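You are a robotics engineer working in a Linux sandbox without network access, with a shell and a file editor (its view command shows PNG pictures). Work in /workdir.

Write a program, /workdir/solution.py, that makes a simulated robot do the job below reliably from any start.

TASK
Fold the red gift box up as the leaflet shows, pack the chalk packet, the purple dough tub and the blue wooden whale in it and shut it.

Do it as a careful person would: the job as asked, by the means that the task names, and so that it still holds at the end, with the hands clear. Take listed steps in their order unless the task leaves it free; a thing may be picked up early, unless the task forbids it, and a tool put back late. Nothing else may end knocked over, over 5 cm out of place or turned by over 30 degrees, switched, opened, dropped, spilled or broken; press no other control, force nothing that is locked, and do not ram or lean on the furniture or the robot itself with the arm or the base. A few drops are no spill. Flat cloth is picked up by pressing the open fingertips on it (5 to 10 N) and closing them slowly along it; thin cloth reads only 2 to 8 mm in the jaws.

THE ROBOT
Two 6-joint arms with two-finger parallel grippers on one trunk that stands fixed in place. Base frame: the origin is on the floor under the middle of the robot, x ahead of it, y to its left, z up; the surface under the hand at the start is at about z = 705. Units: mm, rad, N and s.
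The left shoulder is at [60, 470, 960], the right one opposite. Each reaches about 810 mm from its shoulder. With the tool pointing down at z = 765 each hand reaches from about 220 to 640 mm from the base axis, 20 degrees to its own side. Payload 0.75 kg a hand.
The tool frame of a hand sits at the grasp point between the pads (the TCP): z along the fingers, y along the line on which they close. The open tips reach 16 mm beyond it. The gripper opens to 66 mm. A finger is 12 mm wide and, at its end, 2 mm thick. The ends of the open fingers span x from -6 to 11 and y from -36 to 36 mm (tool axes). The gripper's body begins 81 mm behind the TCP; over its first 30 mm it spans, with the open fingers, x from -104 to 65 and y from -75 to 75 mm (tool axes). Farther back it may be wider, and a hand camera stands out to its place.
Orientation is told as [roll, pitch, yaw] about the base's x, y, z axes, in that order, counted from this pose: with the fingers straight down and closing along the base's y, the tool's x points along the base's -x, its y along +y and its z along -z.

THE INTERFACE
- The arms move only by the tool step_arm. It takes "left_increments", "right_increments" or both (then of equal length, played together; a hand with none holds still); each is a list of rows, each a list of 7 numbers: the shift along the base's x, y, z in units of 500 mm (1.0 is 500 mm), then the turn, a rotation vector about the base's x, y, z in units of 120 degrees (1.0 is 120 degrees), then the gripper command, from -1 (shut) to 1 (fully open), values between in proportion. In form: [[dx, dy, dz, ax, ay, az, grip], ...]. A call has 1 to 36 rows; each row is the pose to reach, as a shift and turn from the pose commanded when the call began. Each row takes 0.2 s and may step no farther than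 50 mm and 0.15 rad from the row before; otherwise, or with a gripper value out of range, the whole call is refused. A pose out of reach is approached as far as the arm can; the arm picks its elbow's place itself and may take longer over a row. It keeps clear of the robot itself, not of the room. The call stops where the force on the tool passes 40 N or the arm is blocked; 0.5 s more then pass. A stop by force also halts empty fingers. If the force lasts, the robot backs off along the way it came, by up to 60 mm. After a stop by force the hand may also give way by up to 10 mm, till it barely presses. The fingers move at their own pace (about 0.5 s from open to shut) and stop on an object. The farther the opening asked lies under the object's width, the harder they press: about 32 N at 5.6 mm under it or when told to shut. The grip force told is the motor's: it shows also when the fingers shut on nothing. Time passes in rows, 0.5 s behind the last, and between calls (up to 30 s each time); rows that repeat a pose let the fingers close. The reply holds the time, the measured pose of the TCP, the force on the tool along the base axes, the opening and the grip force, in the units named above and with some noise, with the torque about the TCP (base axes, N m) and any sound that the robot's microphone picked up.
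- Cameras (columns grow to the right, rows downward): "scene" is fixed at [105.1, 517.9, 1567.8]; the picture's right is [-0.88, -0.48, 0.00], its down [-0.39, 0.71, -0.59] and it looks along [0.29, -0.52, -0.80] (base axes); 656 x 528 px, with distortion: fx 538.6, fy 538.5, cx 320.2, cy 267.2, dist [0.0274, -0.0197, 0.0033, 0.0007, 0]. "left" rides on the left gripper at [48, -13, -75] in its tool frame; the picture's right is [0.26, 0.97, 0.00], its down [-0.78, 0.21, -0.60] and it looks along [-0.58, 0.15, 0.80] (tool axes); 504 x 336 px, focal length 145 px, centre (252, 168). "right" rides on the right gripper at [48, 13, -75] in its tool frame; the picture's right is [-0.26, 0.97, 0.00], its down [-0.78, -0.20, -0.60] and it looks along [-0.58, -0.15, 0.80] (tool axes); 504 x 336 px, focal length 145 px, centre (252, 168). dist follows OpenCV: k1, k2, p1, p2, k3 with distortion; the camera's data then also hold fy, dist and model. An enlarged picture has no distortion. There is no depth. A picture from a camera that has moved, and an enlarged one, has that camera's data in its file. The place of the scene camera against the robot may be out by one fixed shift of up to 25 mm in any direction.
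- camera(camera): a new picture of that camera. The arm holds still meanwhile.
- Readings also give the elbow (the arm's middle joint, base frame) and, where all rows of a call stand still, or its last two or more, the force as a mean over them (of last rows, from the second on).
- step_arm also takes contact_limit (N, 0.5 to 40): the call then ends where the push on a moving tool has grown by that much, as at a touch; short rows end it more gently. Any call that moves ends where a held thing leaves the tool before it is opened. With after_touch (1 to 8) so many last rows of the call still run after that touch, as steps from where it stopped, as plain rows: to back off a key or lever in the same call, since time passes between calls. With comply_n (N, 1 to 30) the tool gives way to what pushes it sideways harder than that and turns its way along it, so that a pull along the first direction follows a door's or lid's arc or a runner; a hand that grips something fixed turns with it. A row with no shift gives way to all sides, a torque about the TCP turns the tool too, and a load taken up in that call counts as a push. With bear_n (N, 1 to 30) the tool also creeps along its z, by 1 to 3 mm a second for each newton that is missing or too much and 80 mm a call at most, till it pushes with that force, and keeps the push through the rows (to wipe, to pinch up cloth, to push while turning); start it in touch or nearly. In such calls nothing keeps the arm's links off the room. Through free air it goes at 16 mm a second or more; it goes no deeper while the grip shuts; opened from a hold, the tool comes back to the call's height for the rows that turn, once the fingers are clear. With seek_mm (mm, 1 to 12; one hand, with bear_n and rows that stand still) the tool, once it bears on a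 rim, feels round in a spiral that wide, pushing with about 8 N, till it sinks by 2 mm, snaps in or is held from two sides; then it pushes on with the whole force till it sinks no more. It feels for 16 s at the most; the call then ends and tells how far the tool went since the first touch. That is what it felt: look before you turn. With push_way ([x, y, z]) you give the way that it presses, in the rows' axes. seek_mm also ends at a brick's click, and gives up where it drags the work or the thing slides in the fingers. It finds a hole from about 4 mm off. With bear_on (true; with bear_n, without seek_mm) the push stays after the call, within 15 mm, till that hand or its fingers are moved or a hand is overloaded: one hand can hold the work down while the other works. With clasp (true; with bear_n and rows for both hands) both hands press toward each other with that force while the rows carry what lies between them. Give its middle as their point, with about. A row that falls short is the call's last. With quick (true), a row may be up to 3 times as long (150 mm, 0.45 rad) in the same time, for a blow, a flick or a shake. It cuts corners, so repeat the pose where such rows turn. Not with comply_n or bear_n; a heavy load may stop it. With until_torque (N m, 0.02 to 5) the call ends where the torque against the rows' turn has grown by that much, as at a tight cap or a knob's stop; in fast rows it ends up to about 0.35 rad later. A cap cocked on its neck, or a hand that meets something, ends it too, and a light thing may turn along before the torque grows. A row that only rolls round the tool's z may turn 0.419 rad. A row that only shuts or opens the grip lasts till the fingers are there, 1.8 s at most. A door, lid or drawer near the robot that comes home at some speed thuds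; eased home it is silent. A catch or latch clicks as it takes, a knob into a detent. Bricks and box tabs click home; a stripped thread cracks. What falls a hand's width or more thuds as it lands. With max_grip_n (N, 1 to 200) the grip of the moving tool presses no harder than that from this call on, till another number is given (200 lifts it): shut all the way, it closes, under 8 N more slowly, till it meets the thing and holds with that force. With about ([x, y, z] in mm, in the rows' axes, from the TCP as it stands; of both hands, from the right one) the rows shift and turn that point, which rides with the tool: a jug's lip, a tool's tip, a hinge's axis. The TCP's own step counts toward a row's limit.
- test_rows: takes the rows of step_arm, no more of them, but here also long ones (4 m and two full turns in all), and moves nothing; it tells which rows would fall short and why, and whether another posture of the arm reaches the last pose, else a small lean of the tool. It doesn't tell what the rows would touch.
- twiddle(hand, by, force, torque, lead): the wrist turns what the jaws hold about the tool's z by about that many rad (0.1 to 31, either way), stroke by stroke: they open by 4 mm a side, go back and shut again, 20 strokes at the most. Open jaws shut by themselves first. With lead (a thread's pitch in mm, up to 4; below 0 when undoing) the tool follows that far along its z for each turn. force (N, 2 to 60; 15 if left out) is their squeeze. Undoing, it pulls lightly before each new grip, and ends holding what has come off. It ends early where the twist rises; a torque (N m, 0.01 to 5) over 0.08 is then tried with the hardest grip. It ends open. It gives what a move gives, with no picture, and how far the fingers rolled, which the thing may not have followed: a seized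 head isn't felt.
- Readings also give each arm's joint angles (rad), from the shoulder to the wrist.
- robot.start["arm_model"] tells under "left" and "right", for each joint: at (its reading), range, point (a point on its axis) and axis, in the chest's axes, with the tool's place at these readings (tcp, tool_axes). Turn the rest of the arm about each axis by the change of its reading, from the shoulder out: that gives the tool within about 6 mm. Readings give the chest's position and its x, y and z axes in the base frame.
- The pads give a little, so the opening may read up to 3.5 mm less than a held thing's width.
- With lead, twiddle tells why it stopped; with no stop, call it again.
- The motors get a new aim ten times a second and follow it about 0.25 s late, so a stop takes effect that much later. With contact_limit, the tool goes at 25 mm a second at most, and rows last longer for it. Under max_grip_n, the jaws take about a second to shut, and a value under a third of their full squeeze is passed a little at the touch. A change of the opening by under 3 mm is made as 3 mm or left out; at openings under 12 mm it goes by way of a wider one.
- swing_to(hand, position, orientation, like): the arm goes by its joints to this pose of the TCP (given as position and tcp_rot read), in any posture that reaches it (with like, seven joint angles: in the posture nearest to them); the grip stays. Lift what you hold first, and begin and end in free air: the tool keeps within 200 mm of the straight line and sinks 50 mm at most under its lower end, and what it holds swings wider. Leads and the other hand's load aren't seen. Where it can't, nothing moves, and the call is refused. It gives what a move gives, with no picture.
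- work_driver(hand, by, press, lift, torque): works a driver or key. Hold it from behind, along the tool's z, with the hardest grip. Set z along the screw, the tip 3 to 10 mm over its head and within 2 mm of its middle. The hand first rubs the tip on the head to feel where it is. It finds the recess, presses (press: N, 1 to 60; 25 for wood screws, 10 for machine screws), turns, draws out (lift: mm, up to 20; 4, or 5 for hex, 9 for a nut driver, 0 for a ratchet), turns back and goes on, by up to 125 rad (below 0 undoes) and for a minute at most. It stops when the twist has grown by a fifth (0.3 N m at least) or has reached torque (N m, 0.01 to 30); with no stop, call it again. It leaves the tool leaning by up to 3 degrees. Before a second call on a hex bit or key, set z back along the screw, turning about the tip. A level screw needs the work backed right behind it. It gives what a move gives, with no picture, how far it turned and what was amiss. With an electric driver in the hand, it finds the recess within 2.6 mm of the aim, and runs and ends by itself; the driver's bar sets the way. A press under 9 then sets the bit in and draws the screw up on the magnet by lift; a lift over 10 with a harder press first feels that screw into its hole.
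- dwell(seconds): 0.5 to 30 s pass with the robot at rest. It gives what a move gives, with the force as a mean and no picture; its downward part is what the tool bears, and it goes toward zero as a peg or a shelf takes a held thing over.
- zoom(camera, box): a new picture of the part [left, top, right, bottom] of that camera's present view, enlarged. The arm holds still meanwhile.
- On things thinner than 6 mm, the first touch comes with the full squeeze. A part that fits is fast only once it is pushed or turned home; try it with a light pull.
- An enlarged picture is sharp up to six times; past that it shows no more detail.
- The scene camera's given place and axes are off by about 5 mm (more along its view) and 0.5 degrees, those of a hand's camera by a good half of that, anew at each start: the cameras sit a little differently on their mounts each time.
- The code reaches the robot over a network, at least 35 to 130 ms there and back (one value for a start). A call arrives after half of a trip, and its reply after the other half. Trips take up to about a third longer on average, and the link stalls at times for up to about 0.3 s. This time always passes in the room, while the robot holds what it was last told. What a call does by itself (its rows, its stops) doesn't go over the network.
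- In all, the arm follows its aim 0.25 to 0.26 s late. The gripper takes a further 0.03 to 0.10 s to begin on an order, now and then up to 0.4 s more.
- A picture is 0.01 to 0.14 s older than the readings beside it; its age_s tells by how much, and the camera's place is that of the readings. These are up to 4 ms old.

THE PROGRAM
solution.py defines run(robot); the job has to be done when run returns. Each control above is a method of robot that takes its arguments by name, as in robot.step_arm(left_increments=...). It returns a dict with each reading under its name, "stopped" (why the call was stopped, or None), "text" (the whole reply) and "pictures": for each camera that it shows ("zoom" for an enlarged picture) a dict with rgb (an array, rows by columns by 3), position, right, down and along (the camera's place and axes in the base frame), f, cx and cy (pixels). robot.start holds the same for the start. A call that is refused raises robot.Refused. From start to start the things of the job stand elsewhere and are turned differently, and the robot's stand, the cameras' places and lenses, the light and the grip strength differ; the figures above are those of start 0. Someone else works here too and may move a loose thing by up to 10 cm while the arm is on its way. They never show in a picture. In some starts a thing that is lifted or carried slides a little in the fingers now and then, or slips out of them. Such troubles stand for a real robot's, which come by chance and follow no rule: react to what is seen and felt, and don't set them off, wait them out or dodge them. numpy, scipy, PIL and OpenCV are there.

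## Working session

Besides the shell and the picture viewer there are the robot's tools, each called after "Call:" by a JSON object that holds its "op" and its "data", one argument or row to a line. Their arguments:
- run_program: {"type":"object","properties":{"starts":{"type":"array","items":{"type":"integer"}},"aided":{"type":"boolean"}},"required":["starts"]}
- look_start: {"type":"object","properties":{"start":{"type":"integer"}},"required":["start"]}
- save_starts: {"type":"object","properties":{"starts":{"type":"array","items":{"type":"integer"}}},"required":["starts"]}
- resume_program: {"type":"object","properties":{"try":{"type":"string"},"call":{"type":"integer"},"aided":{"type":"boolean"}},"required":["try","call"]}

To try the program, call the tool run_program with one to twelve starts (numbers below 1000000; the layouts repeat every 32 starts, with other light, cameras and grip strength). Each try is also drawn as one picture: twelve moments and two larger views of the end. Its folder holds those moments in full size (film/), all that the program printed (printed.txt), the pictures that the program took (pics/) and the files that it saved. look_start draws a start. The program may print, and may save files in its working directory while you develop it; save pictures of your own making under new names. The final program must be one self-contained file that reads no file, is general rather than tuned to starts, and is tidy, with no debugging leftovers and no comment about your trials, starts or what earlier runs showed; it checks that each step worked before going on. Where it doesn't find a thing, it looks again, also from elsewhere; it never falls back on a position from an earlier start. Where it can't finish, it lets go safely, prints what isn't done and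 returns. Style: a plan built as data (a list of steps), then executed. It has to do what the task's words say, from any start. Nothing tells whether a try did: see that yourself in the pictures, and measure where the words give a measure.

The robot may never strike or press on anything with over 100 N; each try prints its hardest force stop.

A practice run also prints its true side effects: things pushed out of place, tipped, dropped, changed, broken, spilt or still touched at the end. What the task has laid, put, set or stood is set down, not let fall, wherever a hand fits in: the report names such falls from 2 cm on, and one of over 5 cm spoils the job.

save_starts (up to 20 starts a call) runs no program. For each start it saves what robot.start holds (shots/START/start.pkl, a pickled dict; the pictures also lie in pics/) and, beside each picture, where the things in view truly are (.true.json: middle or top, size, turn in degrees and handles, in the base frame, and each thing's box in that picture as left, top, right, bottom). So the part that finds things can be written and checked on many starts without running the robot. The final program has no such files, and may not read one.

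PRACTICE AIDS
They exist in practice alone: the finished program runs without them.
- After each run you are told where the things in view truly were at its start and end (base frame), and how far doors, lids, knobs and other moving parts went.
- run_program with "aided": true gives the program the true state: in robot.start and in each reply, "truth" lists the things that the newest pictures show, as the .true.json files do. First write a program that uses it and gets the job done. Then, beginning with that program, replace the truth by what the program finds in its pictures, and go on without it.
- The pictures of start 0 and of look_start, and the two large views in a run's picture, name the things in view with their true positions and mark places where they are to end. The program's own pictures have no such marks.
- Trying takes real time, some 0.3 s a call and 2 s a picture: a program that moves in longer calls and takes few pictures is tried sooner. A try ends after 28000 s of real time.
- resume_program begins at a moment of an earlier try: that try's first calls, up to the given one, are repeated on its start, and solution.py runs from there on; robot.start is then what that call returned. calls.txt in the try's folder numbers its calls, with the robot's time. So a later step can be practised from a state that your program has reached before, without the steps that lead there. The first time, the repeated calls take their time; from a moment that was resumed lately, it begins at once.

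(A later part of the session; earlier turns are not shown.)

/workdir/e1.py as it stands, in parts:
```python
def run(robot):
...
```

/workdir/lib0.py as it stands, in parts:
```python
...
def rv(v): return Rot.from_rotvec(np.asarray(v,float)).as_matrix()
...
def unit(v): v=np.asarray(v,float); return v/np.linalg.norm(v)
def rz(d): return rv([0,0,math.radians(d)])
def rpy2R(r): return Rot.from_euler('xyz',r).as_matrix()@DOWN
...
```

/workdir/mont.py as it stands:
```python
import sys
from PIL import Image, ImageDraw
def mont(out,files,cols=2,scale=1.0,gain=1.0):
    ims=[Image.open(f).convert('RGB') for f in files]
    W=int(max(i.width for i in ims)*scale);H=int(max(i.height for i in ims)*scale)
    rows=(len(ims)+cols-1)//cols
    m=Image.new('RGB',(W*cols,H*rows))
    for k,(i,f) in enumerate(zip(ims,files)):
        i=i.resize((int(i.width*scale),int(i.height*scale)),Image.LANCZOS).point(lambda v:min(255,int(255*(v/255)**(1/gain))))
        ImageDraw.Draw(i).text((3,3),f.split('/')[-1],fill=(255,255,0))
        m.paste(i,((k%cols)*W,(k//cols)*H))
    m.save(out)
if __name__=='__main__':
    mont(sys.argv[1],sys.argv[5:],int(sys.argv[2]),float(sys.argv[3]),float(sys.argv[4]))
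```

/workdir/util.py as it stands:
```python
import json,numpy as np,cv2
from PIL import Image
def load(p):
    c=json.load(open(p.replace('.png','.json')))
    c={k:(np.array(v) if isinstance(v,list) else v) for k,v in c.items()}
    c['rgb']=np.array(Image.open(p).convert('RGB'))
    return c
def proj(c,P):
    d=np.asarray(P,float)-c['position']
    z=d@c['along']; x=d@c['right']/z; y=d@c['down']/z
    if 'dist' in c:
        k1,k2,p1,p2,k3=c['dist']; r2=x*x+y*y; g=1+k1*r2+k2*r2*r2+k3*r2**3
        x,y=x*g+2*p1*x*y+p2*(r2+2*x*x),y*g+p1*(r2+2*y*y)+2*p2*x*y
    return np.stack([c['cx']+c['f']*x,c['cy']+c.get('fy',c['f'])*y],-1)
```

Call:
{"op": "run_program", "data": {
  "starts": [0,1],
  "aided": true
}}

```text
start 0: the program ran to its end; ended at 39 s after 41 calls; force stops 0; side effects: none; picture: runs/004_start0/film.png
truly, at the start (base frame, mm): red gift box middle [416.0, 193.0, 706.0], turned 176.0 degrees; chalk packet middle [476.0, -270.0, 720.0], turned -85.0 degrees; red gift box inside top [416.0, 192.0, 708.0], turned 176.0 degrees; purple dough tub middle [390.0, -280.0, 725.0], turned -90.0 degrees; blue wooden whale middle [307.0, -265.0, 720.0], turned -98.0 degrees; red gift box back wall middle [409.0, 91.0, 706.0], turned to -0.0 degrees (shut 90.0, open 0.0); red gift box right back ear middle [293.0, 100.0, 706.0], turned to 0.0 degrees (shut 90.0, open 0.0); red gift box right side middle [299.0, 201.0, 706.0], turned to 0.0 degrees (shut 90.0, open 0.0); red gift box lid middle [403.0, -6.0, 706.0], turned to 0.0 degrees (shut 90.0, open 0.0); red gift box left back ear middle [526.0, 84.0, 706.0], turned to 0.0 degrees (shut 90.0, open 0.0); red gift box left side middle [533.0, 186.0, 706.0], turned to 0.0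 degrees (shut 90.0, open 0.0); red gift box right lid wing middle [296.0, -2.0, 706.0], turned to 0.0 degrees (shut 90.0, open 0.0); red gift box front wall middle [423.0, 295.0, 706.0], turned to -0.0 degrees (shut 90.0, open 0.0); red gift box left lid wing middle [509.0, -16.0, 706.0], turned to 0.0 degrees (shut 90.0, open 0.0); tray of presents middle [390.0, -270.0, 712.0], turned -90.0 degrees; red gift box wall top middle [425.0, 324.0, 706.0], turned to -0.0 degrees (shut 90.0, open 0.0)
truly, at the end (base frame, mm): red gift box middle [416.0, 193.0, 706.0], turned 176.0 degrees; chalk packet middle [476.0, -270.0, 720.0], turned -85.0 degrees; purple dough tub middle [390.0, -280.0, 725.0], turned -90.0 degrees; blue wooden whale middle [307.0, -265.0, 720.0], turned -98.0 degrees; red gift box right side middle [299.0, 201.0, 706.0], turned to 0.0 degrees (shut 90.0, open 0.0); red gift box right back ear middle [293.0, 100.0, 706.0], turned to 0.0 degrees (shut 90.0, open 0.0); red gift box back wall middle [409.0, 91.0, 706.0], turned to -0.0 degrees (shut 90.0, open 0.0); red gift box right front ear middle [306.0, 303.0, 706.0], turned to -0.0 degrees (shut 90.0, open 0.0); red gift box front wall middle [423.0, 295.0, 706.0], turned to -0.0 degrees (shut 90.0, open 0.0); red gift box wall top middle [425.0, 324.0, 706.0], turned to -0.0 degrees (shut 90.0, open 0.0); red gift box inner wall middle [427.0, 353.0, 706.0], turned to -0.0 degrees (shut 90.0, open 0.0); red gift box left side middle [533.0, 186.0, 706.0], turned to 0.0 degrees (shut 90.0, open 0.0); red gift box right lid wing middle [296.0, -2.0, 706.0], turned to 0.0 degrees (shut 90.0, open 0.0); red gift box lid middle [403.0, -6.0, 706.0], turned to 0.0 degrees (shut 90.0, open 0.0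); red gift box left back ear middle [526.0, 84.0, 706.0], turned to 0.0 degrees (shut 90.0, open 0.0); red gift box left front ear middle [540.0, 288.0, 706.0], turned to -0.0 degrees (shut 90.0, open 0.0)
truly, parts that move: red gift box back wall turns from 90 (shut) to 0 (open) degrees: -0 at the start, -0 to -0 on the way, -0 at the end; red gift box right back ear turns from 90 (shut) to 0 (open) degrees: 0 at the start, 0 to 0 on the way, 0 at the end; red gift box right side turns from 90 (shut) to 0 (open) degrees: 0 at the start, 0 to 0 on the way, 0 at the end; red gift box lid turns from 90 (shut) to 0 (open) degrees: 0 at the start, 0 to 0 on the way, 0 at the end; red gift box left back ear turns from 90 (shut) to 0 (open) degrees: 0 at the start, 0 to 0 on the way, 0 at the end; red gift box left side turns from 90 (shut) to 0 (open) degrees: 0 at the start, 0 to 0 on the way, 0 at the end; red gift box right lid wing turns from 90 (shut) to 0 (open) degrees: 0 at the start, 0 to 0 on the way, 0 at the end; red gift box front wall turns from 90 (shut) to 0 (open) degrees: -0 at the start, -0 to -0 on the way, -0 at the end
 pos [365.5 189.6 833.5] err [-3.1  2.  -2.5] [0.8 0.5 0.3] F [1.6, -1.6, -1.2] gap 65.8 0.2
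5 left t 11.3 pos [488.7 307.2 838. ] err [-4.2  0.7  4. ] [ 0.4 -0.5  0.2] F [-2.7, 0.0, -0.2] gap 0.0 24.8
6 left t 13.2 pos [360.6 307.4 817.8] err [-1.1 -0.5  0.5] [ 1.3  0.  -0.6] F [1.9, -0.1, -1.6] gap 66.0 0.0
7 left t 14.8 pos [456.8 247.4 851.5] err [-3.5  0.2  2.1] [ 0.8 -0.1 -0. ] F [-1.3, 0.7, 0.4] gap 0.0 24.5
8 left t 16.2 pos [405.6 152.9 829.4] err [-3.9 -0.7  2.1] [ 1.1  0.  -0.5] F [-3.2, 2.3, -0.2] gap 65.8 0.0
9 left t 18.6 pos [375.6 286.5 818.1] err [-2.   0.7  1.3] [ 0.7 -0.1  0.5] F [1.1, -1.3, -1.3] gap 0.0 25.1
10 left t 20.9 pos [356.1 282.9 835.5] err [-3.6  0.6  4.8] [-0.6 -0.5 -0.2] F [-1.2, 0.6, -0.8] gap 66.0 0.0
11 left t 22.9 pos [461.  178.2 783.9] err [-3.4  2.7  1.4] [-0.6  0.6  0.6] F [-2.9, 3.5, 1.0] gap 0.0 24.2
12 left t 24.9 pos [473.2 227.1 788.8] err [-3.   3.9 -9.1] [0.4 2.2 1. ] F [3.7, -2.1, -1.4] gap 66.0 0.1
13 left t 27.0 pos [447.3 285.7 794.1] err [-3.9  0.7 -4.5] [-0.   2.6 -0.5] F [3.8, -1.2, -1.1] gap 0.0 24.1
14 left t 29.1 pos [462.7 309.2 786.4] err [-2.1  2.4 -1.6] [-0.3  2.4  0.5] F [2.4, -1.0, -1.4] gap 66.0 0.1
15 left t 31.0 pos [401.7 245.7 782.4] err [-1.9  2.5  4.4] [-0.7  1.4 -0. ] F [-1.6, 2.3, 0.9] gap 0.0 22.1
16 left t 33.8 pos [467.6 295.1 827.9] err [-0.7  1.6 -0.9] [-0.5  1.  -0.3] F [0.5, -0.8, -0.2] gap 65.8 0.1
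17 left t 36.2 pos [370.4 283.3 788.4] err [ 0.5 -1.   7.4] [-0.7 -0.9  0.2] F [-0.8, -0.2, 0.0] gap 0.0 22.8
18 left t 37.5 pos [394.2 201.2 835.1] err [-1.8  4.4  3.8] [ 0.2 -0.2  0.4] F [-2.1, 0.7, 0.2] gap 65.8 0.1
19 left t 38.7 pos [339.8 187.5 818. ] err [ 2.9 -0.1  8.3] [-0.4 -1.   0.4] F [0.7, -0.9, 1.5] gap 0.0 25.0
time: 38.7
left_position: [339.8, 187.5, 818.0]
left_tcp_rot: [-0.253, 0.283, -0.033]
left_ft_force: [0.7, -0.9, 1.5]
left_wrist_torque: [0.03, -0.07, 0.0]
left_finger_gap: 0.0
left_gripper_force: 25.0
left_joint angles: [0.609, 0.456, 0.0, 1.845, 0.443, 0.986, 0.337]
left_elbow: [212.1, 364.0, 1203.1]
right_position: [328.8, -348.8, 1000.7]
right_tcp_rot: [-0.007, 0.014, 0.001]
right_ft_force: [1.3, 0.4, -0.7]
right_wrist_torque: [-0.01, 0.02, -0.01]
right_finger_gap: 66.0
right_gripper_force: 0.1
right_joint angles: [0.424, -0.178, 0.0, 1.969, 0.0, 1.368, 0.421]
right_elbow: [64.9, -468.1, 1266.0]
left joints allow a turn about the tool's z of: [3.316, -2.618]
chest position: [-0.2, 0.0, 959.9]
chest axes: [[1.0, 0.0, 0.0], [0.0, 1.0, 0.0], [0.0, 0.0, 1.0]]

start 1: the program ran to its end; ended at 34 s after 41 calls; force stops 0; side effects: none; picture: runs/004_start1/film.png
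truly, at the start (base frame, mm): red gift box middle [394.0, 283.0, 706.0], turned 177.0 degrees; chalk packet middle [470.0, -182.0, 720.0], turned -91.0 degrees; red gift box inside top [394.0, 281.0, 708.0], turned 177.0 degrees; purple dough tub middle [384.0, -182.0, 725.0], turned -96.0 degrees; blue wooden whale middle [303.0, -158.0, 720.0], turned -104.0 degrees; red gift box lid flap middle [379.0, -8.0, 706.0], turned to 0.0 degrees (shut 90.0, open 0.0); tray of presents middle [385.0, -172.0, 712.0], turned -96.0 degrees; red gift box back wall middle [389.0, 181.0, 706.0], turned to -0.0 degrees (shut 90.0, open 0.0); red gift box lid middle [384.0, 84.0, 706.0], turned to 0.0 degrees (shut 90.0, open 0.0); red gift box right back ear middle [272.0, 187.0, 706.0], turned to 0.0 degrees (shut 90.0, open 0.0); red gift box right lid wing middle [277.0, 86.0, 706.0], turned to 0.0 degrees (shut 90.0, open 0.0); red gift box right side middle [277.0, 289.0, 706.0], turned to 0.0 degrees (shut 90.0, open 0.0); red gift box left back ear middle [505.0, 175.0, 706.0], turned to 0.0 degrees (shut 90.0, open 0.0); red gift box left lid wing middle [490.0, 75.0, 706.0], turned to 0.0 degrees (shut 90.0, open 0.0); red gift box left side middle [511.0, 277.0, 706.0], turned to 0.0 degrees (shut 90.0, open 0.0); red gift box front wall middle [399.0, 385.0, 706.0], turned to -0.0 degrees (shut 90.0, open 0.0)
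truly, at the end (base frame, mm): red gift box middle [394.0, 283.0, 706.0], turned 177.0 degrees; chalk packet middle [470.0, -182.0, 720.0], turned -91.0 degrees; red gift box inside top [394.0, 281.0, 708.0], turned 177.0 degrees; purple dough tub middle [384.0, -182.0, 725.0], turned -96.0 degrees; blue wooden whale middle [303.0, -158.0, 720.0], turned -104.0 degrees; red gift box front wall middle [399.0, 385.0, 706.0], turned to -0.0 degrees (shut 90.0, open 0.0); red gift box left side middle [511.0, 277.0, 706.0], turned to 0.0 degrees (shut 90.0, open 0.0); red gift box wall top middle [401.0, 414.0, 706.0], turned to -0.0 degrees (shut 90.0, open 0.0); red gift box back wall middle [389.0, 181.0, 706.0], turned to -0.0 degrees (shut 90.0, open 0.0); red gift box right side middle [277.0, 289.0, 706.0], turned to 0.0 degrees (shut 90.0, open 0.0); red gift box left front ear middle [516.0, 379.0, 706.0], turned to -0.0 degrees (shut 90.0, open 0.0); red gift box inner wall middle [402.0, 442.0, 706.0], turned to -0.0 degrees (shut 90.0, open 0.0); red gift box right front ear middle [282.0, 391.0, 706.0], turned to -0.0 degrees (shut 90.0, open 0.0); red gift box left back ear middle [505.0, 175.0, 706.0], turned to 0.0 degrees (shut 90.0, open 0.0); red gift box right back ear middle [272.0, 187.0, 706.0], turned to 0.0 degrees (shut 90.0, open 0.0); red gift box lid middle [384.0, 84.0, 706.0], turned to 0.0 degrees (shut 90.0, open 0.0)
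truly, parts that move: red gift box lid flap turns from 90 (shut) to 0 (open) degrees: 0 at the start, 0 to 0 on the way, 0 at the end; red gift box back wall turns from 90 (shut) to 0 (open) degrees: -0 at the start, -0 to -0 on the way, -0 at the end; red gift box lid turns from 90 (shut) to 0 (open) degrees: 0 at the start, 0 to 0 on the way, 0 at the end; red gift box right back ear turns from 90 (shut) to 0 (open) degrees: 0 at the start, 0 to 0 on the way, 0 at the end; red gift box right lid wing turns from 90 (shut) to 0 (open) degrees: 0 at the start, 0 to 0 on the way, 0 at the end; red gift box right side turns from 90 (shut) to 0 (open) degrees: 0 at the start, 0 to 0 on the way, 0 at the end; red gift box left back ear turns from 90 (shut) to 0 (open) degrees: 0 at the start, 0 to 0 on the way, 0 at the end; red gift box left lid wing turns from 90 (shut) to 0 (open) degrees: 0 at the start, 0 to 0 on the way, 0 at the end
.4] err [-3.   0.2 -1.6] [ 0.4  0.5 -0. ] F [2.3, -0.9, -0.6] gap 66.1 0.1
5 left t 11.2 pos [465.9 397.3 835.2] err [-5.   0.8  1.2] [ 0.3 -0.1 -0.1] F [-1.9, 0.8, -0.6] gap 0.0 23.1
6 left t 13.0 pos [339.8 396.5 818.4] err [ 0.1 -1.4  1.1] [ 1.2 -0.1 -0.8] F [2.6, 0.7, -2.2] gap 66.1 0.0
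7 left t 14.4 pos [435.7 337.3 850. ] err [-2.6  0.1  0.6] [ 0.8 -0.3 -0.1] F [-2.6, 0.8, 0.9] gap 0.0 20.1
8 left t 15.6 pos [382.9 244.9 828.3] err [-4.6  1.3  1. ] [ 0.7 -0.1 -0.7] F [-2.5, 1.0, 0.7] gap 65.5 0.1
9 left t 17.8 pos [353.2 376.7 817.3] err [-2.4  0.9  0.5] [0.6 0.  0.8] F [2.3, -1.0, -1.5] gap 0.0 22.6
10 left t 20.0 pos [333.4 374.7 834.6] err [-4.3  2.4  3.9] [-0.4 -0.3  0.2] F [-1.4, 1.7, -0.1] gap 66.1 0.2
11 left t 21.8 pos [439.7 266.4 783.8] err [-2.7  0.9  1.3] [-0.6  0.4  0.5] F [-2.2, 1.1, -0.2] gap 0.0 23.6
12 left t 23.6 pos [451.  315.3 789.9] err [-3.2  2.1 -8. ] [-0.1  1.6  0.5] F [2.4, -1.4, -1.1] gap 66.1 0.0
13 left t 25.4 pos [425.2 375.  795.6] err [-4. -0. -3.] [-0.2  2.2 -0.3] F [2.6, -0.3, -2.1] gap 0.0 23.2
14 left t 27.5 pos [439.2 397.4 786. ] err [-3.6  0.6 -2. ] [-0.6  2.  -1.2] F [1.2, -1.1, -0.9] gap 66.1 0.2
15 left t 28.8 pos [438.3 396.7 786. ] err [56.7 63.5  8. ] [-31.8 -13.7  -8.1] F [1.1, -0.3, -1.5] gap 53.1 0.0
16 left t 30.1 pos [437.  396.4 785.4] err [ -9.3  12.9 -43.4] [ 31.4 -39.7 -36. ] F [0.3, -0.8, -1.2] gap 6.7 0.2
17 left t 31.4 pos [437.5 396.9 785.8] err [89.6 22.6  4.8] [ 12.8 -24.5 -88.4] F [2.2, -0.4, -1.1] gap 58.0 0.1
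18 left t 32.6 pos [463.6 313.9 828.9] err [89.6 27.1 -2.4] [  8.5 -48.6 -77.3] F [0.1, 0.0, -0.9] gap 66.1 0.0
19 left t 33.8 pos [407.3 302.6 814.7] err [92.4 25.   5. ] [ -7.4 -51.5 -76.3] F [3.3, -1.7, -2.1] gap 0.0 23.3
time: 33.8
left_position: [407.3, 302.6, 814.7]
left_tcp_rot: [0.23, -0.395, -1.484]
left_ft_force: [3.3, -1.7, -2.1]
left_wrist_torque: [0.04, -0.07, 0.08]
left_finger_gap: 0.0
left_gripper_force: 23.3
left_joint angles: [0.318, 0.251, 0.0, 2.255, 0.801, 0.361, -1.84]
left_elbow: [186.0, 429.1, 1235.9]
right_position: [328.2, -349.7, 1004.7]
right_tcp_rot: [-0.003, 0.009, 0.002]
right_ft_force: [1.6, -0.5, -0.9]
right_wrist_torque: [0.01, -0.03, 0.01]
right_finger_gap: 66.1
right_gripper_force: 0.0
right_joint angles: [0.421, -0.188, 0.0, 1.965, 0.002, 1.375, 0.417]
right_elbow: [62.1, -468.8, 1266.0]
left joints allow a turn about the tool's z of: [1.222, -4.887]
chest position: [0.1, -0.1, 959.9]
chest axes: [[1.0, 0.0, 0.0], [0.0, 1.0, 0.0], [0.0, 0.0, 1.0]]
```

```bash
cd /workdir; ls runs/004_start0 ; sed -n '14,18p' runs/004_start1/printed.txt; cat > fit0.py <<'E'
from lib0 import *
from util import *
from scipy.optimize import least_squares
from scipy.ndimage import map_coordinates
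half=[(0,-185),(33,-185),(35,-188),(65,-188),(67,-185),(86,-185),(89,-134.5),(89,-129),(93.5,-129),(95,-133.5),(131,-133.5),(141,-114),(141,-74.5),(143,-74.5),(143,74.5),(141,74.5),(141,113),(131,132.5),(95,132.5),(91.5,129),(87.5,129),(87.5,135),(100,142),(112,153),(130,182),(130,248),(87.5,264),(87.5,271.5),(82,271.5),(70.5,314),(0,314)]
OUT=np.array(half+[(-x,y) for x,y in half[::-1]][1:-1],float)
def samples(step=4):
    P=[];N=[]
    for a,b in zip(OUT,np.roll(OUT,-1,0)):
        L=np.linalg.norm(b-a)
        if L<10: continue
        t=(b-a)/L
        for s in np.arange(3,L-3,step): P.append(a+t*s);N.append([t[1],-t[0]])
    return np.array(P),np.array(N)
def boxpose(truth):
    b=truth['box'];a=np.radians(b['yaw']);c=np.array(b['centre'])
    M={'back wall':((0,102.1),(0,76.6)),'lid':((0,199.2),(0,127.6)),'front wall':((0,-102.2),(0,-76.6)),'right side':((117.1,0),(91.5,0)),'left side':((-117.1,0),(-91.5,0)),'lid flap':((0,291.8),(0,270.7)),'inner wall':((0,-159.8),(0,-134.5)),'right lid wing':((106.5,202.4),(87,199.3)),'left lid wing':((-106.5,202.4),(-87,199.3)),'wall top':((0,-131.1),(0,-127.7))}
    A=[(0,0)];B=[c[:2]]
    for k,(u,v) in M.items():
        if k in truth: A+=[u,v];B+=[truth[k]['centre'][:2],truth[k]['pivot'][:2]]
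    A=np.array(A)@[1,1j];B=np.array(B)@[1,1j]
    r=np.sum((B-B.mean())*np.conj(A-A.mean()));r/=abs(r);t=B.mean()-r*A.mean()
    return np.array([t.real,t.imag,705]),rz(np.degrees(np.angle(r)))
def moved(c,x):
    R=rv(x[3:]/100);d=dict(c);d['position']=c['position']+x[:3]
    for k in('right','down','along'): d[k]=R@c[k]
    return d
def fitcam(c,T,R,vis=None,th=3):
    P,N=samples();im=c['rgb'].astype('f4');D=im[...,0]-1.25*im[...,1];G=im[...,1]
    W=np.c_[P,np.full(len(P),th)]@R.T+T;Nw=np.c_[N,0*N[:,0]]@R.T
    W[:,2]-=th*(np.sum((c['position']-W)*Nw,1)>0)
    Tw=np.cross([0,0,1],Nw)
    x=np.zeros(6)
    for rng in (24,16,10,6,4,3,3):
        d=moved(c,x);p=proj(d,W);t=proj(d,W+Tw)-p;n=np.c_[t[:,1],-t[:,0]];n/=np.linalg.norm(n,axis=1)[:,None]
        n*=np.sign(np.sum(n*(proj(d,W+Nw)-p),1))[:,None]
        s=np.arange(-rng-2,rng+2.01,.25);q=p[:,None]+n[:,None]*s[None,:,None]-0.5
        f=lambda I:map_coordinates(I,[q[...,1],q[...,0]],order=1,cval=np.nan)
        v=f(D);g=f(G)
        sc=np.nan_to_num((v[:,:-16]-v[:,16:])*(v[:,16:]<0.3*v[:,:-16])*(g[:,16:]>1.3*g[:,:-16])*(v[:,:-16]>g[:,:-16]*0.5))
        gr=np.nan_to_num(v[:,6:-10]-v[:,10:-6])*(sc>15)
        k=gr.argmax(1);i=np.arange(len(k));ok=(gr[i,k]>5)&((W-d['position'])@d['along']>20)
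        w=np.arange(17);seg=v[i[:,None],k[:,None]+w];off=s[k]+0.25*(np.sum((seg-seg[:,-1:])/(seg[:,:1]-seg[:,-1:]+1e-6),1)-0.5)
        ok&=np.isfinite(off)
        e=(p+n*off[:,None])[ok];nn=n[ok];Wk=W[ok]
        r=least_squares(lambda x:np.r_[np.sum((proj(moved(c,x),Wk)-e)*nn,1),x/40],x,loss='cauchy',f_scale=rng/8);x=r.x
    res=r.fun[:-6];cov=np.linalg.inv(r.jac.T@r.jac)*0.3**2
    if vis:
        o=cv2.resize(c['rgb'],None,fx=2,fy=2)
        for a in proj(moved(c,x),W):
            if np.abs(a).max()<2000: cv2.circle(o,(int(a[0]*2),int(a[1]*2)),1,(0,255,0),-1)
        Image.fromarray(o).save(vis)
    return moved(c,x),x,ok.sum(),np.median(np.abs(res)),np.sqrt(np.diag(cov))
if __name__=='__main__':
  for run in('004_start0','004_start1'):
    st,truth,data=pickle.load(open(f'runs/{run}/data.pkl','rb'))
    T,R=boxpose(truth)
    for i,d in enumerate(data):
        c=d['pic'];e,x,n,m,sd=fitcam(c,T,R,f'v/f{i}.png' if run[-1]=='0' else None)
        p=np.array(d['r']['left_position']);Rt=rpy2R(d['r']['left_tcp_rot'])
        tip=e['position']+rv(x[3:]/100)@(p-c['position'])-p
        print(i,n,'%.2f'%m,'cam',x[:3],np.degrees(x[3:]/100),'tip',tip,'toolax',Rt.T@tip,np.degrees(Rt.T@x[3:]/100),'sd',sd[:3])
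E
python3 fit0.py; python3 mont.py v/a.png 2 0.8 1.3 v/f0.png v/f5.png v/f7.png v/f11.png
```

```text
calls.txt
data.pkl
film
film.png
pics
printed.txt
solution.py
13 left t 25.4 pos [425.2 375.  795.6] err [-4. -0. -3.] [-0.2  2.2 -0.3] F [2.6, -0.3, -2.1] gap 0.0 23.2
14 left t 27.5 pos [439.2 397.4 786. ] err [-3.6  0.6 -2. ] [-0.6  2.  -1.2] F [1.2, -1.1, -0.9] gap 66.1 0.2
15 left t 28.8 pos [438.3 396.7 786. ] err [56.7 63.5  8. ] [-31.8 -13.7  -8.1] F [1.1, -0.3, -1.5] gap 53.1 0.0
16 left t 30.1 pos [437.  396.4 785.4] err [ -9.3  12.9 -43.4] [ 31.4 -39.7 -36. ] F [0.3, -0.8, -1.2] gap 6.7 0.2
17 left t 31.4 pos [437.5 396.9 785.8] err [89.6 22.6  4.8] [ 12.8 -24.5 -88.4] F [2.2, -0.4, -1.1] gap 58.0 0.1
0 88 0.10 cam [9.1 3.3 2.3] [-1.1  2.5  1.5] tip [5.6 3.1 0. ] toolax [-5.6  3.1 -0. ] [ 1.1  2.5 -1.5] sd [1.2 0.6 0.6]
1 124 0.10 cam [8.4 1.9 3.6] [-0.6  2.5  1.3] tip [4.8 2.1 1.5] toolax [-4.7  2.1 -1.6] [ 0.6  2.5 -1.2] sd [0.7 0.5 0.3]
2 123 0.10 cam [10.1  4.2  3.5] [-0.3  2.7  1.5] tip [6.6 5.4 0.6] toolax [-6.5  5.4  0.9] [ 0.   2.8 -1.4] sd [0.7 1.1 0.2]
3 125 0.13 cam [10.2  2.1  4.2] [-1.5  2.5  0.6] tip [6.6 0.3 2.8] toolax [-6.1 -0.4 -3.8] [ 1.6  2.4 -0.8] sd [0.4 0.3 0.1]
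4 180 0.09 cam [10.8  4.6  3.3] [-1.   2.6  1. ] tip [6.9 3.8 1.3] toolax [-7.8 -0.7 -2. ] [-0.3  2.4 -1.8] sd [0.5 0.4 0.3]
5 100 0.19 cam [7.9 7.4 1. ] [-0.5  2.3  1.4] tip [ 3.7  7.4 -0.4] toolax [-8.2  0.6  1.4] [-1.9  1.4 -1.4] sd [1.2 0.8 0.5]
6 76 0.08 cam [4.1 7.1 5.1] [-2.1  1.3  1.2] tip [1.8 3.5 4.8] toolax [-2.3 -0.3 -5.7] [-1.   2.4 -0.8] sd [1.6 0.7 0.8]
7 94 0.07 cam [2.6 8.2 4.4] [-1.9  2.   0.5] tip [-0.2  5.5  4.3] toolax [-5.2  1.5 -4.4] [-2.  2. -0.] sd [4.3 1.4 2.2]
8 132 0.07 cam [4.8 9.5 4.4] [-0.9  3.1  0.9] tip [0.9 8.3 4.9] toolax [-9.4 -0.1 -2.2] [-3.2  1.   0.3] sd [0.9 0.7 0.2]
9 101 0.10 cam [14.2  9.4  2.3] [0.7 1.6 3.1] tip [10.1 13.   1.3] toolax [-15.9   2.3   3.9] [-2.6 -0.2 -2.4] sd [0.7 0.4 0.4]
10 147 0.15 cam [9.  2.9 3.5] [-0.7  2.8  1.7] tip [4.8 3.3 1. ] toolax [-4.8  3.4 -0.7] [ 0.8  2.9 -1.4] sd [0.9 0.7 0.7]
11 90 0.09 cam [9.2 1.9 2.9] [-1.1  3.3  0.7] tip [3.9 0.5 1.5] toolax [-2.2  2.7 -2.4] [2.5 2.3 1. ] sd [0.2 0.4 0.1]
12 184 0.13 cam [ 5.5 -0.3  3.7] [-1.8  2.4  0.6] tip [ 2.4 -2.9  4.8] toolax [-2.6 -1.4 -5.3] [ 3.1 -0.4  0.2] sd [0.2 0.3 0.1]
13 97 0.08 cam [ 3.5 -2.1  2.5] [-2.3  1.9  1. ] tip [ 3.1 -4.   5.2] toolax [-5.8  2.5 -3.7] [ 1.4 -2.4 -1.3] sd [0.4 0.2 0.2]
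14 192 0.09 cam [3.6 5.1 0.3] [0.6 1.  3. ] tip [ 5.2  8.2 -1.1] toolax [8.3 4.3 3. ] [ 0.8  2.  -2.4] sd [0.3 0.3 0.6]
15 142 0.12 cam [ 3.7  4.2 -0.7] [-0.   2.4  2.5] tip [ 0.6  5.5 -2. ] toolax [ 3.9 -0.2  4.4] [ 3.3  0.4 -1. ] sd [0.3 0.2 0.1]
16 196 0.14 cam [ 7.1 -1.5  5.4] [-2.2  1.5  0.8] tip [ 6.5 -3.1  6.6] toolax [-8.5  0.4 -4.6] [ 2.2 -0.9 -1.3] sd [0.3 0.3 0.3]
17 87 0.13 cam [6.9 1.1 2. ] [-0.1  1.9  1.5] tip [3.9 2.1 0.5] toolax [-3.9  2.2 -0.4] [ 0.2  2.  -1.4] sd [0.4 0.4 0.3]
18 191 0.12 cam [10.5  1.8  4.4] [-1.3  2.6  0.9] tip [6.8 0.6 2.7] toolax [-6.5 -0.1 -3.4] [ 1.4  2.4 -1.3] sd [0.3 0.3 0.1]
19 212 0.12 cam [10.   0.3  4.9] [-1.4  2.5  0.9] tip [ 6.4 -1.4  4. ] toolax [-5.  -2.6 -5.2] [ 1.7  2.3 -1.1] sd [0.2 0.3 0.1]
0 84 0.11 cam [ 0.9 -1.6  0.1] [ 0.   0.  -0.1] tip [ 0.9 -1.6  0.1] toolax [-0.9 -1.6 -0.1] [-0.   0.   0.1] sd [1.5 0.7 0.9]
1 137 0.12 cam [-1.3 -3.9 -0.1] [ 0.1 -0.3 -0.3] tip [-0.9 -3.9  0.1] toolax [ 0.9 -3.9 -0.1] [-0.1 -0.3  0.3] sd [0.4 0.4 0.2]
2 141 0.11 cam [-0.7 -3.1 -0.7] [ 0.2  0.1 -0.2] tip [-0.7 -3.  -0.7] toolax [ 0.8 -3.   0.4] [-0.2  0.1  0.2] sd [0.6 0.8 0.2]
3 130 0.13 cam [ 0.2 -2.9  0.6] [-0.1 -0.3 -0.4] tip [ 0.6 -3.4  0.7] toolax [-0.5 -3.5 -0.2] [ 0.  -0.2  0.5] sd [0.4 0.3 0.1]
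4 194 0.14 cam [ 1.7 -2.8  0.8] [-0.  -0.1 -0.3] tip [ 2.  -3.1  0.9] toolax [-0.1 -3.8  0.1] [ 0.1 -0.   0.4] sd [0.3 0.3 0.2]
5 101 0.16 cam [ 3.5 -2.1 -0.4] [ 0.4  0.2 -0.2] tip [ 3.5 -1.7 -0.1] toolax [-0.2 -3.8  0.6] [-0.3 -0.2  0.3] sd [1.2 0.7 0.5]
6 84 0.14 cam [ 2.4  0.7 -0.6] [-0.5 -0.3 -0.4] tip [ 3.   0.3 -1. ] toolax [-0.4 -3.1  0.1] [0.2 0.4 0.6] sd [1.3 0.4 0.2]
7 106 0.09 cam [ 3.3  1.1 -1. ] [-0.8  0.3 -0.4] tip [ 3.2  0.4 -1.5] toolax [-0.4 -3.5  0.4] [-0.3  0.7  0.6] sd [1.2 0.7 0.7]
8 138 0.06 cam [ 0.9  0.3 -1.3] [-0.5  0.5 -0.3] tip [ 0.9 -0.1 -1.7] toolax [ 0.5 -1.2  1.4] [-0.3  0.5  0.5] sd [0.9 0.6 0.2]
9 114 0.11 cam [ 4.8 -2.4  1.5] [0.5 0.5 0.6] tip [ 3.8 -1.4  1.4] toolax [-1.9 -3.8  0.4] [-0.9 -0.1 -0.3] sd [0.7 0.5 0.4]
10 136 0.13 cam [-0.4 -3.8 -0. ] [ 0.3  0.  -0. ] tip [-0.4 -3.4  0.1] toolax [ 0.4 -3.4 -0.4] [-0.3  0.  -0. ] sd [0.8 0.6 0.7]
11 95 0.12 cam [-2.4 -1.7 -1.4] [-0.3  0.4 -0.4] tip [-2.8 -2.2 -1.6] toolax [ 0.6 -3.6  1.5] [0.2 0.1 0.5] sd [0.2 0.3 0.1]
12 198 0.16 cam [-3.4 -0.9  0.4] [-0.5 -0.4 -0.3] tip [-3.  -1.7  0.7] toolax [ 0.1 -3.4  0.6] [-0.1 -0.5  0.5] sd [0.2 0.2 0.1]
13 134 0.09 cam [-2.8  1.7 -0.4] [-0.7 -0.8 -0.2] tip [-2.3  1.1  0.6] toolax [ 0.9 -2.3 -0.7] [-0.7 -0.6  0.6] sd [0.3 0.1 0.1]
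14 178 0.10 cam [-1.3  2.9 -1.6] [ 0.2 -0.4 -0.1] tip [-1.   2.9 -1.4] toolax [ 3.  -1.6  0.5] [-0.4  0.1  0.2] sd [0.3 0.3 0.6]
15 163 0.10 cam [-1.6  2.5 -1.5] [ 0.1 -0.5  0.1] tip [-1.   2.7 -1.2] toolax [ 2.8 -1.4  0.3] [-0.5  0.1 -0.1] sd [0.4 0.4 0.8]
16 108 0.13 cam [-2.2  2.3 -1.5] [ 0.2 -0.6  0.1] tip [-1.6  2.6 -1.2] toolax [ 2.6 -1.9  0.1] [-0.6  0.2  0. ] sd [0.3 0.2 0.2]
17 161 0.09 cam [-1.8  2.1 -0.9] [ 0.1 -0.4  0.2] tip [-1.3  2.4 -0.7] toolax [ 2.4 -1.4 -0.2] [-0.4  0.2 -0.1] sd [0.4 0.4 0.9]
18 116 0.09 cam [-3.1  0.9  0.9] [ 0.3 -0.7  0.3] tip [-2.3  1.3  1.2] toolax [ 0.9 -1.4 -2.4] [-0.7  0.2  0.1] sd [1.8 1.  2.4]
19 145 0.10 cam [-2.2  0.9 -1.1] [-0.2 -0.8  0. ] tip [-1.5  0.8 -0.4] toolax [ 1.  -1.4 -0.3] [-0.7 -0.3  0.2] sd [0.7 0.5 0.1]
```

View /workdir/v/a.png

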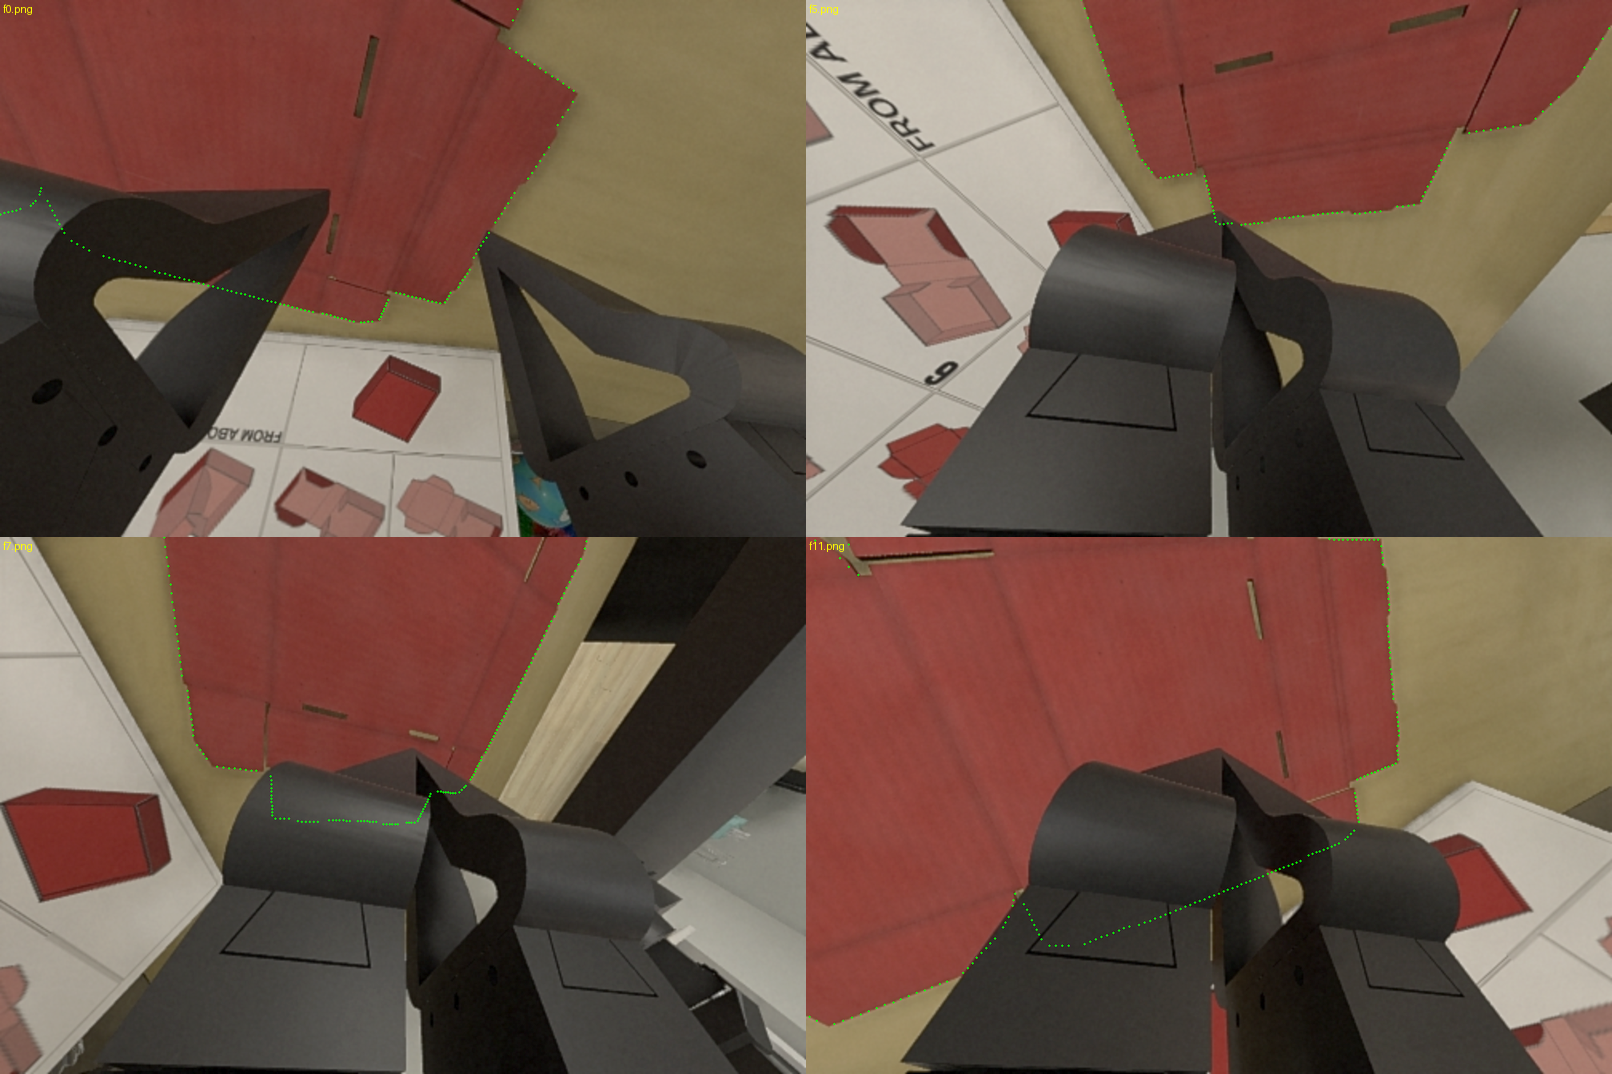

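```bash
cd /workdir; cat > kin.py <<'E'
from lib0 import *
J=[0,1,3,4,5,6]
def rot(a,t):
    x,y,z=a;K=np.array([[0,-z,y],[z,0,-x],[-y,x,0]]);return np.eye(3)+math.sin(t)*K+(1-math.cos(t))*K@K
class Arm:
    def __init__(s,start,h):
        m=start['arm_model'][h];o=np.array([0,0,960.])
        s.at=np.array(m['at'])[J];s.pt=np.array(m['point'])[J]+o;s.ax=np.array([unit(m['axis'][j]) for j in J]);s.range=np.array(m['range'])[J]
        s.tcp=np.array(m['tcp'])+o;s.R=Rot.from_matrix(np.array(m['tool_axes']).T).as_matrix()
    def fk(s,q,full=False):
        R=np.eye(3);t=np.zeros(3);P=[];A=[]
        for p,a,d in zip(s.pt,s.ax,np.asarray(q)-s.at):
            P.append(R@p+t);A.append(R@a);S=rot(a,d);t=t+R@(p-S@p);R=R@S
        return (R@s.tcp+t,R@s.R,np.array(P),np.array(A)) if full else (R@s.tcp+t,R@s.R)
E
cat > fit1.py <<'E'
from fit0 import *
from kin import *
for run in('004_start0','004_start1'):
    st,truth,data=pickle.load(open(f'runs/{run}/data.pkl','rb'))
    T,R=boxpose(truth);arm=Arm(st,'left');obs=[]
    for i,d in enumerate(data):
        c=d['pic'];e,x,n,m,sd=fitcam(c,T,R)
        q=np.array(d['r']['left_joint angles'])[J];p,Rt,P,A=arm.fk(q,True)
        Jm=np.r_[np.cross(A,c['position']-P).T,A.T*100]
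        com=p+Rt@[-10,0,-120]
        tau=np.array([A[k]@np.cross(com-P[k],[0,0,-1]) for k in range(6)])
        obs.append((x,Jm,Rt,tau,q,np.array(d['r']['left_position'])-p))
    def res(z):
        return np.array([x-Jm@z[:6]/57.3-np.r_[Rt@z[6:9],Rt@z[9:12]/.573] for x,Jm,Rt,tau,q,_ in obs])
    z=least_squares(lambda z:np.r_[res(z).ravel(),z[:6]/2,z[6:9]/3,z[9:12]/.3],np.zeros(12),loss='cauchy').x
    np.set_printoptions(precision=2);print(z);np.set_printoptions(precision=1)
    for r,o in zip(res(z),obs):
        dq=np.linalg.solve(o[1].T@o[1]+np.eye(6)*400,o[1].T@r)
        print(r,'dq',np.degrees(dq),'tau',o[3].round(),'q',o[4],np.abs(o[5]).max().round(1))
E
python3 fit1.py
```

```text
[-1.32  0.36 -1.18  2.37  2.37 -1.34 -5.1  -0.46  0.82  0.06  0.14  0.03]
[ 0.3  0.8 -0.8 -0.3  0.4 -0.2] dq [-0.2  0.2 -0.1  0.3  0.  -0.5] tau [  0. 402. 223.   3.  10.   0.] q [0.4 0.4 1.9 0.  0.8 0.4] 0.2
[-0.9 -0.1 -0.1  0.1 -0.1 -0.1] dq [ 0.1 -0.1  0.2 -0.1 -0.1  0.1] tau [  0. 417. 248.   5.   6.  -0.] q [0.7 0.4 1.8 0.  1.  0.7] 0.4
[ 0.2  0.4 -0.  -0.6  0.4 -0.2] dq [-0.1 -0.   0.1  0.4 -0.2 -0.4] tau [  0. 473. 272.  17.  12.  -0.] q [ 0.8  0.5  1.6 -0.2  0.9  0.9] 0.4
[ 0.7 -1.7 -0.1  0.3  0.3 -0.1] dq [ 0.1  0.3 -0.6 -0.1  0.4  0.2] tau [  0. 496. 264. -12.   3.   2.] q [0.5 0.7 1.4 0.3 1.1 0.4] 0.9
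[ 0.2  0.9  0.  -0.1  0.6  0.1] dq [-0.2  0.  -0.   0.3  0.3 -0.3] tau [  0. 392. 243.  -4.  18.   3.] q [0.7 0.3 2.  0.3 0.6 0.9] 0.3
[ 0.9 -2.8 -1.5  0.7  0.2 -0.3] dq [ 0.4  0.5 -0.6 -0.3  0.4  0.3] tau [  0. 443. 259.  16.  10.   1.] q [ 0.4  0.4  1.7 -0.2  0.8  1.6] 0.4
[-1.4 -0.   1.7  0.2 -0.7  0. ] dq [ 0.1 -0.5  0.4 -0.2 -0.3  0.2] tau [  0. 356. 191. -10. -22.  -3.] q [0.3 0.4 2.  0.4 1.  1.7] 0.6
[-0.9 -1.9  0.2  0.3 -0.3 -0.2] dq [ 0.3 -0.1  0.  -0.2 -0.1  0.2] tau [  0. 479. 250.  -5. -24.  -3.] q [0.4 0.7 1.3 0.2 1.4 1.9] 0.4
[ 0.7 -0.7  0.4 -0.   0.2 -0.3] dq [-0.   0.2 -0.5  0.   0.3 -0.2] tau [  0. 506. 246.  12. -35.  -2.] q [ 0.8  0.8  1.1 -0.1  1.6  2.3] 0.4
[ 1.2  0.1  0.4 -0.6  1.8  0.1] dq [-0.4  0.1 -0.3  1.8 -0.2 -1.8] tau [  0. 323. 200.  20.  -6.   3.] q [ 0.7  0.2  2.3 -0.9  0.4  2.3] 0.1
[ 0.5  1.6 -0.  -0.3  0.5 -0. ] dq [-0.3 -0.   0.1  0.3  0.  -0.6] tau [  0. 367. 227.   9.   1.  -1.] q [ 0.6  0.3  2.  -0.1  0.9  0.7] 0.6
[ 1.8 -2.7  0.3  0.2  0.  -0.4] dq [ 0.1  1.1 -2.3 -0.1  1.1 -0.2] tau [  0. 563. 263.  10. -30.  -2.] q [ 0.7  1.2  0.6 -0.1  1.9  0.1] 0.2
[ 0.4 -1.5  0.7  0.2 -0.1  0.1] dq [ 0.1  0.1 -0.4 -0.1  0.2  0.3] tau [  0. 530. 253. -20. -23.   4.] q [ 0.4  0.9  1.1  0.2  1.5 -0.6] 0.4
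[ 0.3  0.3 -1.3 -0.2  0.8  0.3] dq [-0.1  0.3 -0.3  0.1  0.3  0.1] tau [  0. 428. 219. -29. -13.   1.] q [ 0.3  0.6  1.8  0.5  0.9 -1.7] 0.8
[-1.8  0.3 -1.1 -1.3  1.3 -0.4] dq [-0.2 -0.1  0.4  0.9 -0.8 -0.8] tau [  0. 382. 207.   2.  19.  -5.] q [ 0.5  0.4  2.1 -1.   0.2 -0.2] 0.5
[ 1.3  3.   0.1 -1.4  0.7 -0.6] dq [-0.5 -0.5  0.6  0.4 -0.9 -0.8] tau [  0. 426. 201.  23. -19.  -2.] q [ 0.8  0.6  1.7 -0.6  1.1 -0.4] 0.5
[-0.5 -0.5 -0.   0.4  0.6  0.5] dq [ 0.1  0.  -0.  -0.2  0.1  0.6] tau [  0. 435. 243. -32.  -5.   3.] q [ 0.2  0.5  1.8  0.6  0.9 -1. ] 0.4
[-2.3 -0.6 -0.8  0.7 -0.8 -0.5] dq [ 0.5 -0.2  0.4 -0.7 -0.4  0.7] tau [  0. 378. 203.   6.   3.  -1.] q [ 0.6  0.4  2.  -0.1  0.8  0.6] 0.2
[0.6 0.  0.  0.2 0.6 0.2] dq [-0.1  0.2 -0.2  0.   0.4  0.1] tau [  0. 431. 252. -11.   8.   2.] q [0.6 0.4 1.8 0.3 0.9 0.4] 0.3
[-0.6  0.   0.6  0.5  0.4  0.2] dq [ 0.  -0.1  0.  -0.2  0.3  0.4] tau [  0. 410. 224. -17.  -6.   2.] q [0.6 0.5 1.8 0.4 1.  0.3] 0.6
[-0.21 -0.05  0.01  0.44 -0.14 -0.73  0.71 -3.58  0.64 -0.35 -0.03  0.03]
[ 1.1  1.3  0.4 -0.   0.3  0.1] dq [-0.3  0.1 -0.2  0.1  0.3 -0.2] tau [  0. 351. 199.   1.  10.   0.] q [0.2 0.3 2.1 0.  0.7 0.2] 0.6
[-1.1 -0.8  0.2  0.3 -0.4 -0.1] dq [ 0.3 -0.2  0.2 -0.3 -0.1  0.4] tau [  0. 349. 226.   3.   7.  -0.] q [0.5 0.2 2.1 0.  0.8 0.5] 0.7
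[-0.7 -0.2 -0.2  0.2 -0.   0. ] dq [ 0.1 -0.   0.1 -0.1  0.1  0.2] tau [  0. 398. 247.  14.  14.  -0.] q [ 0.7  0.3  1.9 -0.2  0.8  0.8] 0.3
[ 0.2 -0.2 -0.1  0.  -0.1 -0.3] dq [ 0.   0.  -0.1 -0.1  0.  -0.1] tau [  0. 434. 238. -12.  -0.   2.] q [0.3 0.5 1.7 0.3 1.  0.2] 0.6
[-0.2  0.1 -0.1 -0.1 -0.1 -0.3] dq [-0.  -0.   0.   0.1 -0.  -0.2] tau [  0. 325. 221.  -7.  14.   3.] q [0.5 0.2 2.3 0.4 0.6 0.7] 0.2
[ 0.5 -0.5 -0.6  0.7 -0.1  0. ] dq [ 0.2  0.1 -0.1 -0.6  0.1  0.5] tau [  0. 397. 244.  12.  14.   1.] q [ 0.2  0.3  1.9 -0.1  0.7  1.3] 0.3
[-1.4  1.3  0.  -0.1 -0.5 -0.3] dq [-0.2 -0.2  0.4 -0.1 -0.3 -0.4] tau [  0. 315. 175.  -7. -23.  -3.] q [0.1 0.3 2.1 0.3 1.  1.4] 0.1
[-0.3  1.5 -0.3 -0.4  0.2 -0.2] dq [-0.2 -0.   0.2  0.1 -0.  -0.4] tau [  0. 428. 232.  -2. -25.  -3.] q [0.3 0.5 1.6 0.1 1.3 1.8] 0.6
[-2.7  0.6 -0.3 -0.  -0.3 -0.3] dq [ 0.2 -0.4  0.8 -0.1 -0.5  0.1] tau [  0. 429. 217.  13. -34.  -2.] q [ 0.7  0.6  1.6 -0.1  1.3  2.3] 0.3
[ 2.6 -0.1  1.1  0.5  0.3  1.1] dq [-0.   0.  -0.5  0.9  0.6 -0.5] tau [  0. 261. 183.  14.  -6.   3.] q [ 0.5  0.1  2.6 -1.1  0.3  2.3] 0.2
[ 0.  -0.7  0.7  0.5  0.   0.4] dq [ 0.2 -0.  -0.1 -0.2  0.3  0.6] tau [  0. 306. 211.   8.   3.  -1.] q [ 0.4  0.1  2.3 -0.1  0.8  0.5] 0.3
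[-0.5 -0.2 -0.9  0.3  0.3  0.1] dq [ 0.   0.2 -0.   0.   0.1  0.1] tau [  0. 495. 229.  11. -30.  -2.] q [ 0.6  0.9  1.2 -0.2  1.5  0.1] 0.4
[-0.8 -0.5 -0.4  0.   0.   0. ] dq [ 0.1 -0.   0.2  0.  -0.1  0.1] tau [  0. 472. 225. -15. -25.   4.] q [ 0.3  0.7  1.4  0.1  1.4 -0.8] 0.3
[-0.2  0.5 -0.1 -0.5 -0.1 -0.4] dq [-0.1 -0.   0.1  0.3  0.1 -0.5] tau [  0. 383. 195. -27. -21.   1.] q [ 0.1  0.5  1.9  0.5  0.9 -1.9] 0.2
[ 0.9  0.8  0.2  0.   0.2 -0.2] dq [-0.2  0.  -0.2 -0.1  0.3 -0.1] tau [  0. 329. 179.  -4.  32.  -5.] q [ 0.2  0.3  2.3  0.5 -0.  -1.9] 0.5
[ 0.6  0.4  0.3 -0.2  0.1  0.3] dq [-0.1 -0.  -0.1  0.   0.2  0. ] tau [  0. 328. 178.  -4.  31.  -5.] q [ 0.2  0.3  2.4  0.6 -0.  -1.9] 0.3
[ 0.1  0.3  0.3 -0.  -0.   0.2] dq [-0.1 -0.1  0.   0.   0.   0. ] tau [  0. 327. 178.  -4.  31.  -5.] q [ 0.2  0.3  2.4  0.5 -0.  -1.9] 0.2
[ 0.4  0.1  0.9 -0.1  0.3  0.3] dq [-0.1 -0.2 -0.1  0.1  0.3 -0. ] tau [  0. 328. 178.  -4.  31.  -5.] q [ 0.2  0.3  2.4  0.6 -0.  -1.9] 0.3
[-1.1 -0.3  2.6  0.3 -0.   0.3] dq [ 0.1 -0.6  0.3 -0.6 -0.1  0.8] tau [  0. 375. 232. -15.  12.  -4.] q [ 0.3  0.3  2.2  0.9  0.2 -2. ] 0.3
[ 0.   0.   0.1 -0.3 -0.2 -0.1] dq [-0.  -0.   0.   0.4  0.  -0.4] tau [  0. 342. 210. -17.   6.  -2.] q [ 0.3  0.3  2.3  0.8  0.4 -1.8] 0.6
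```

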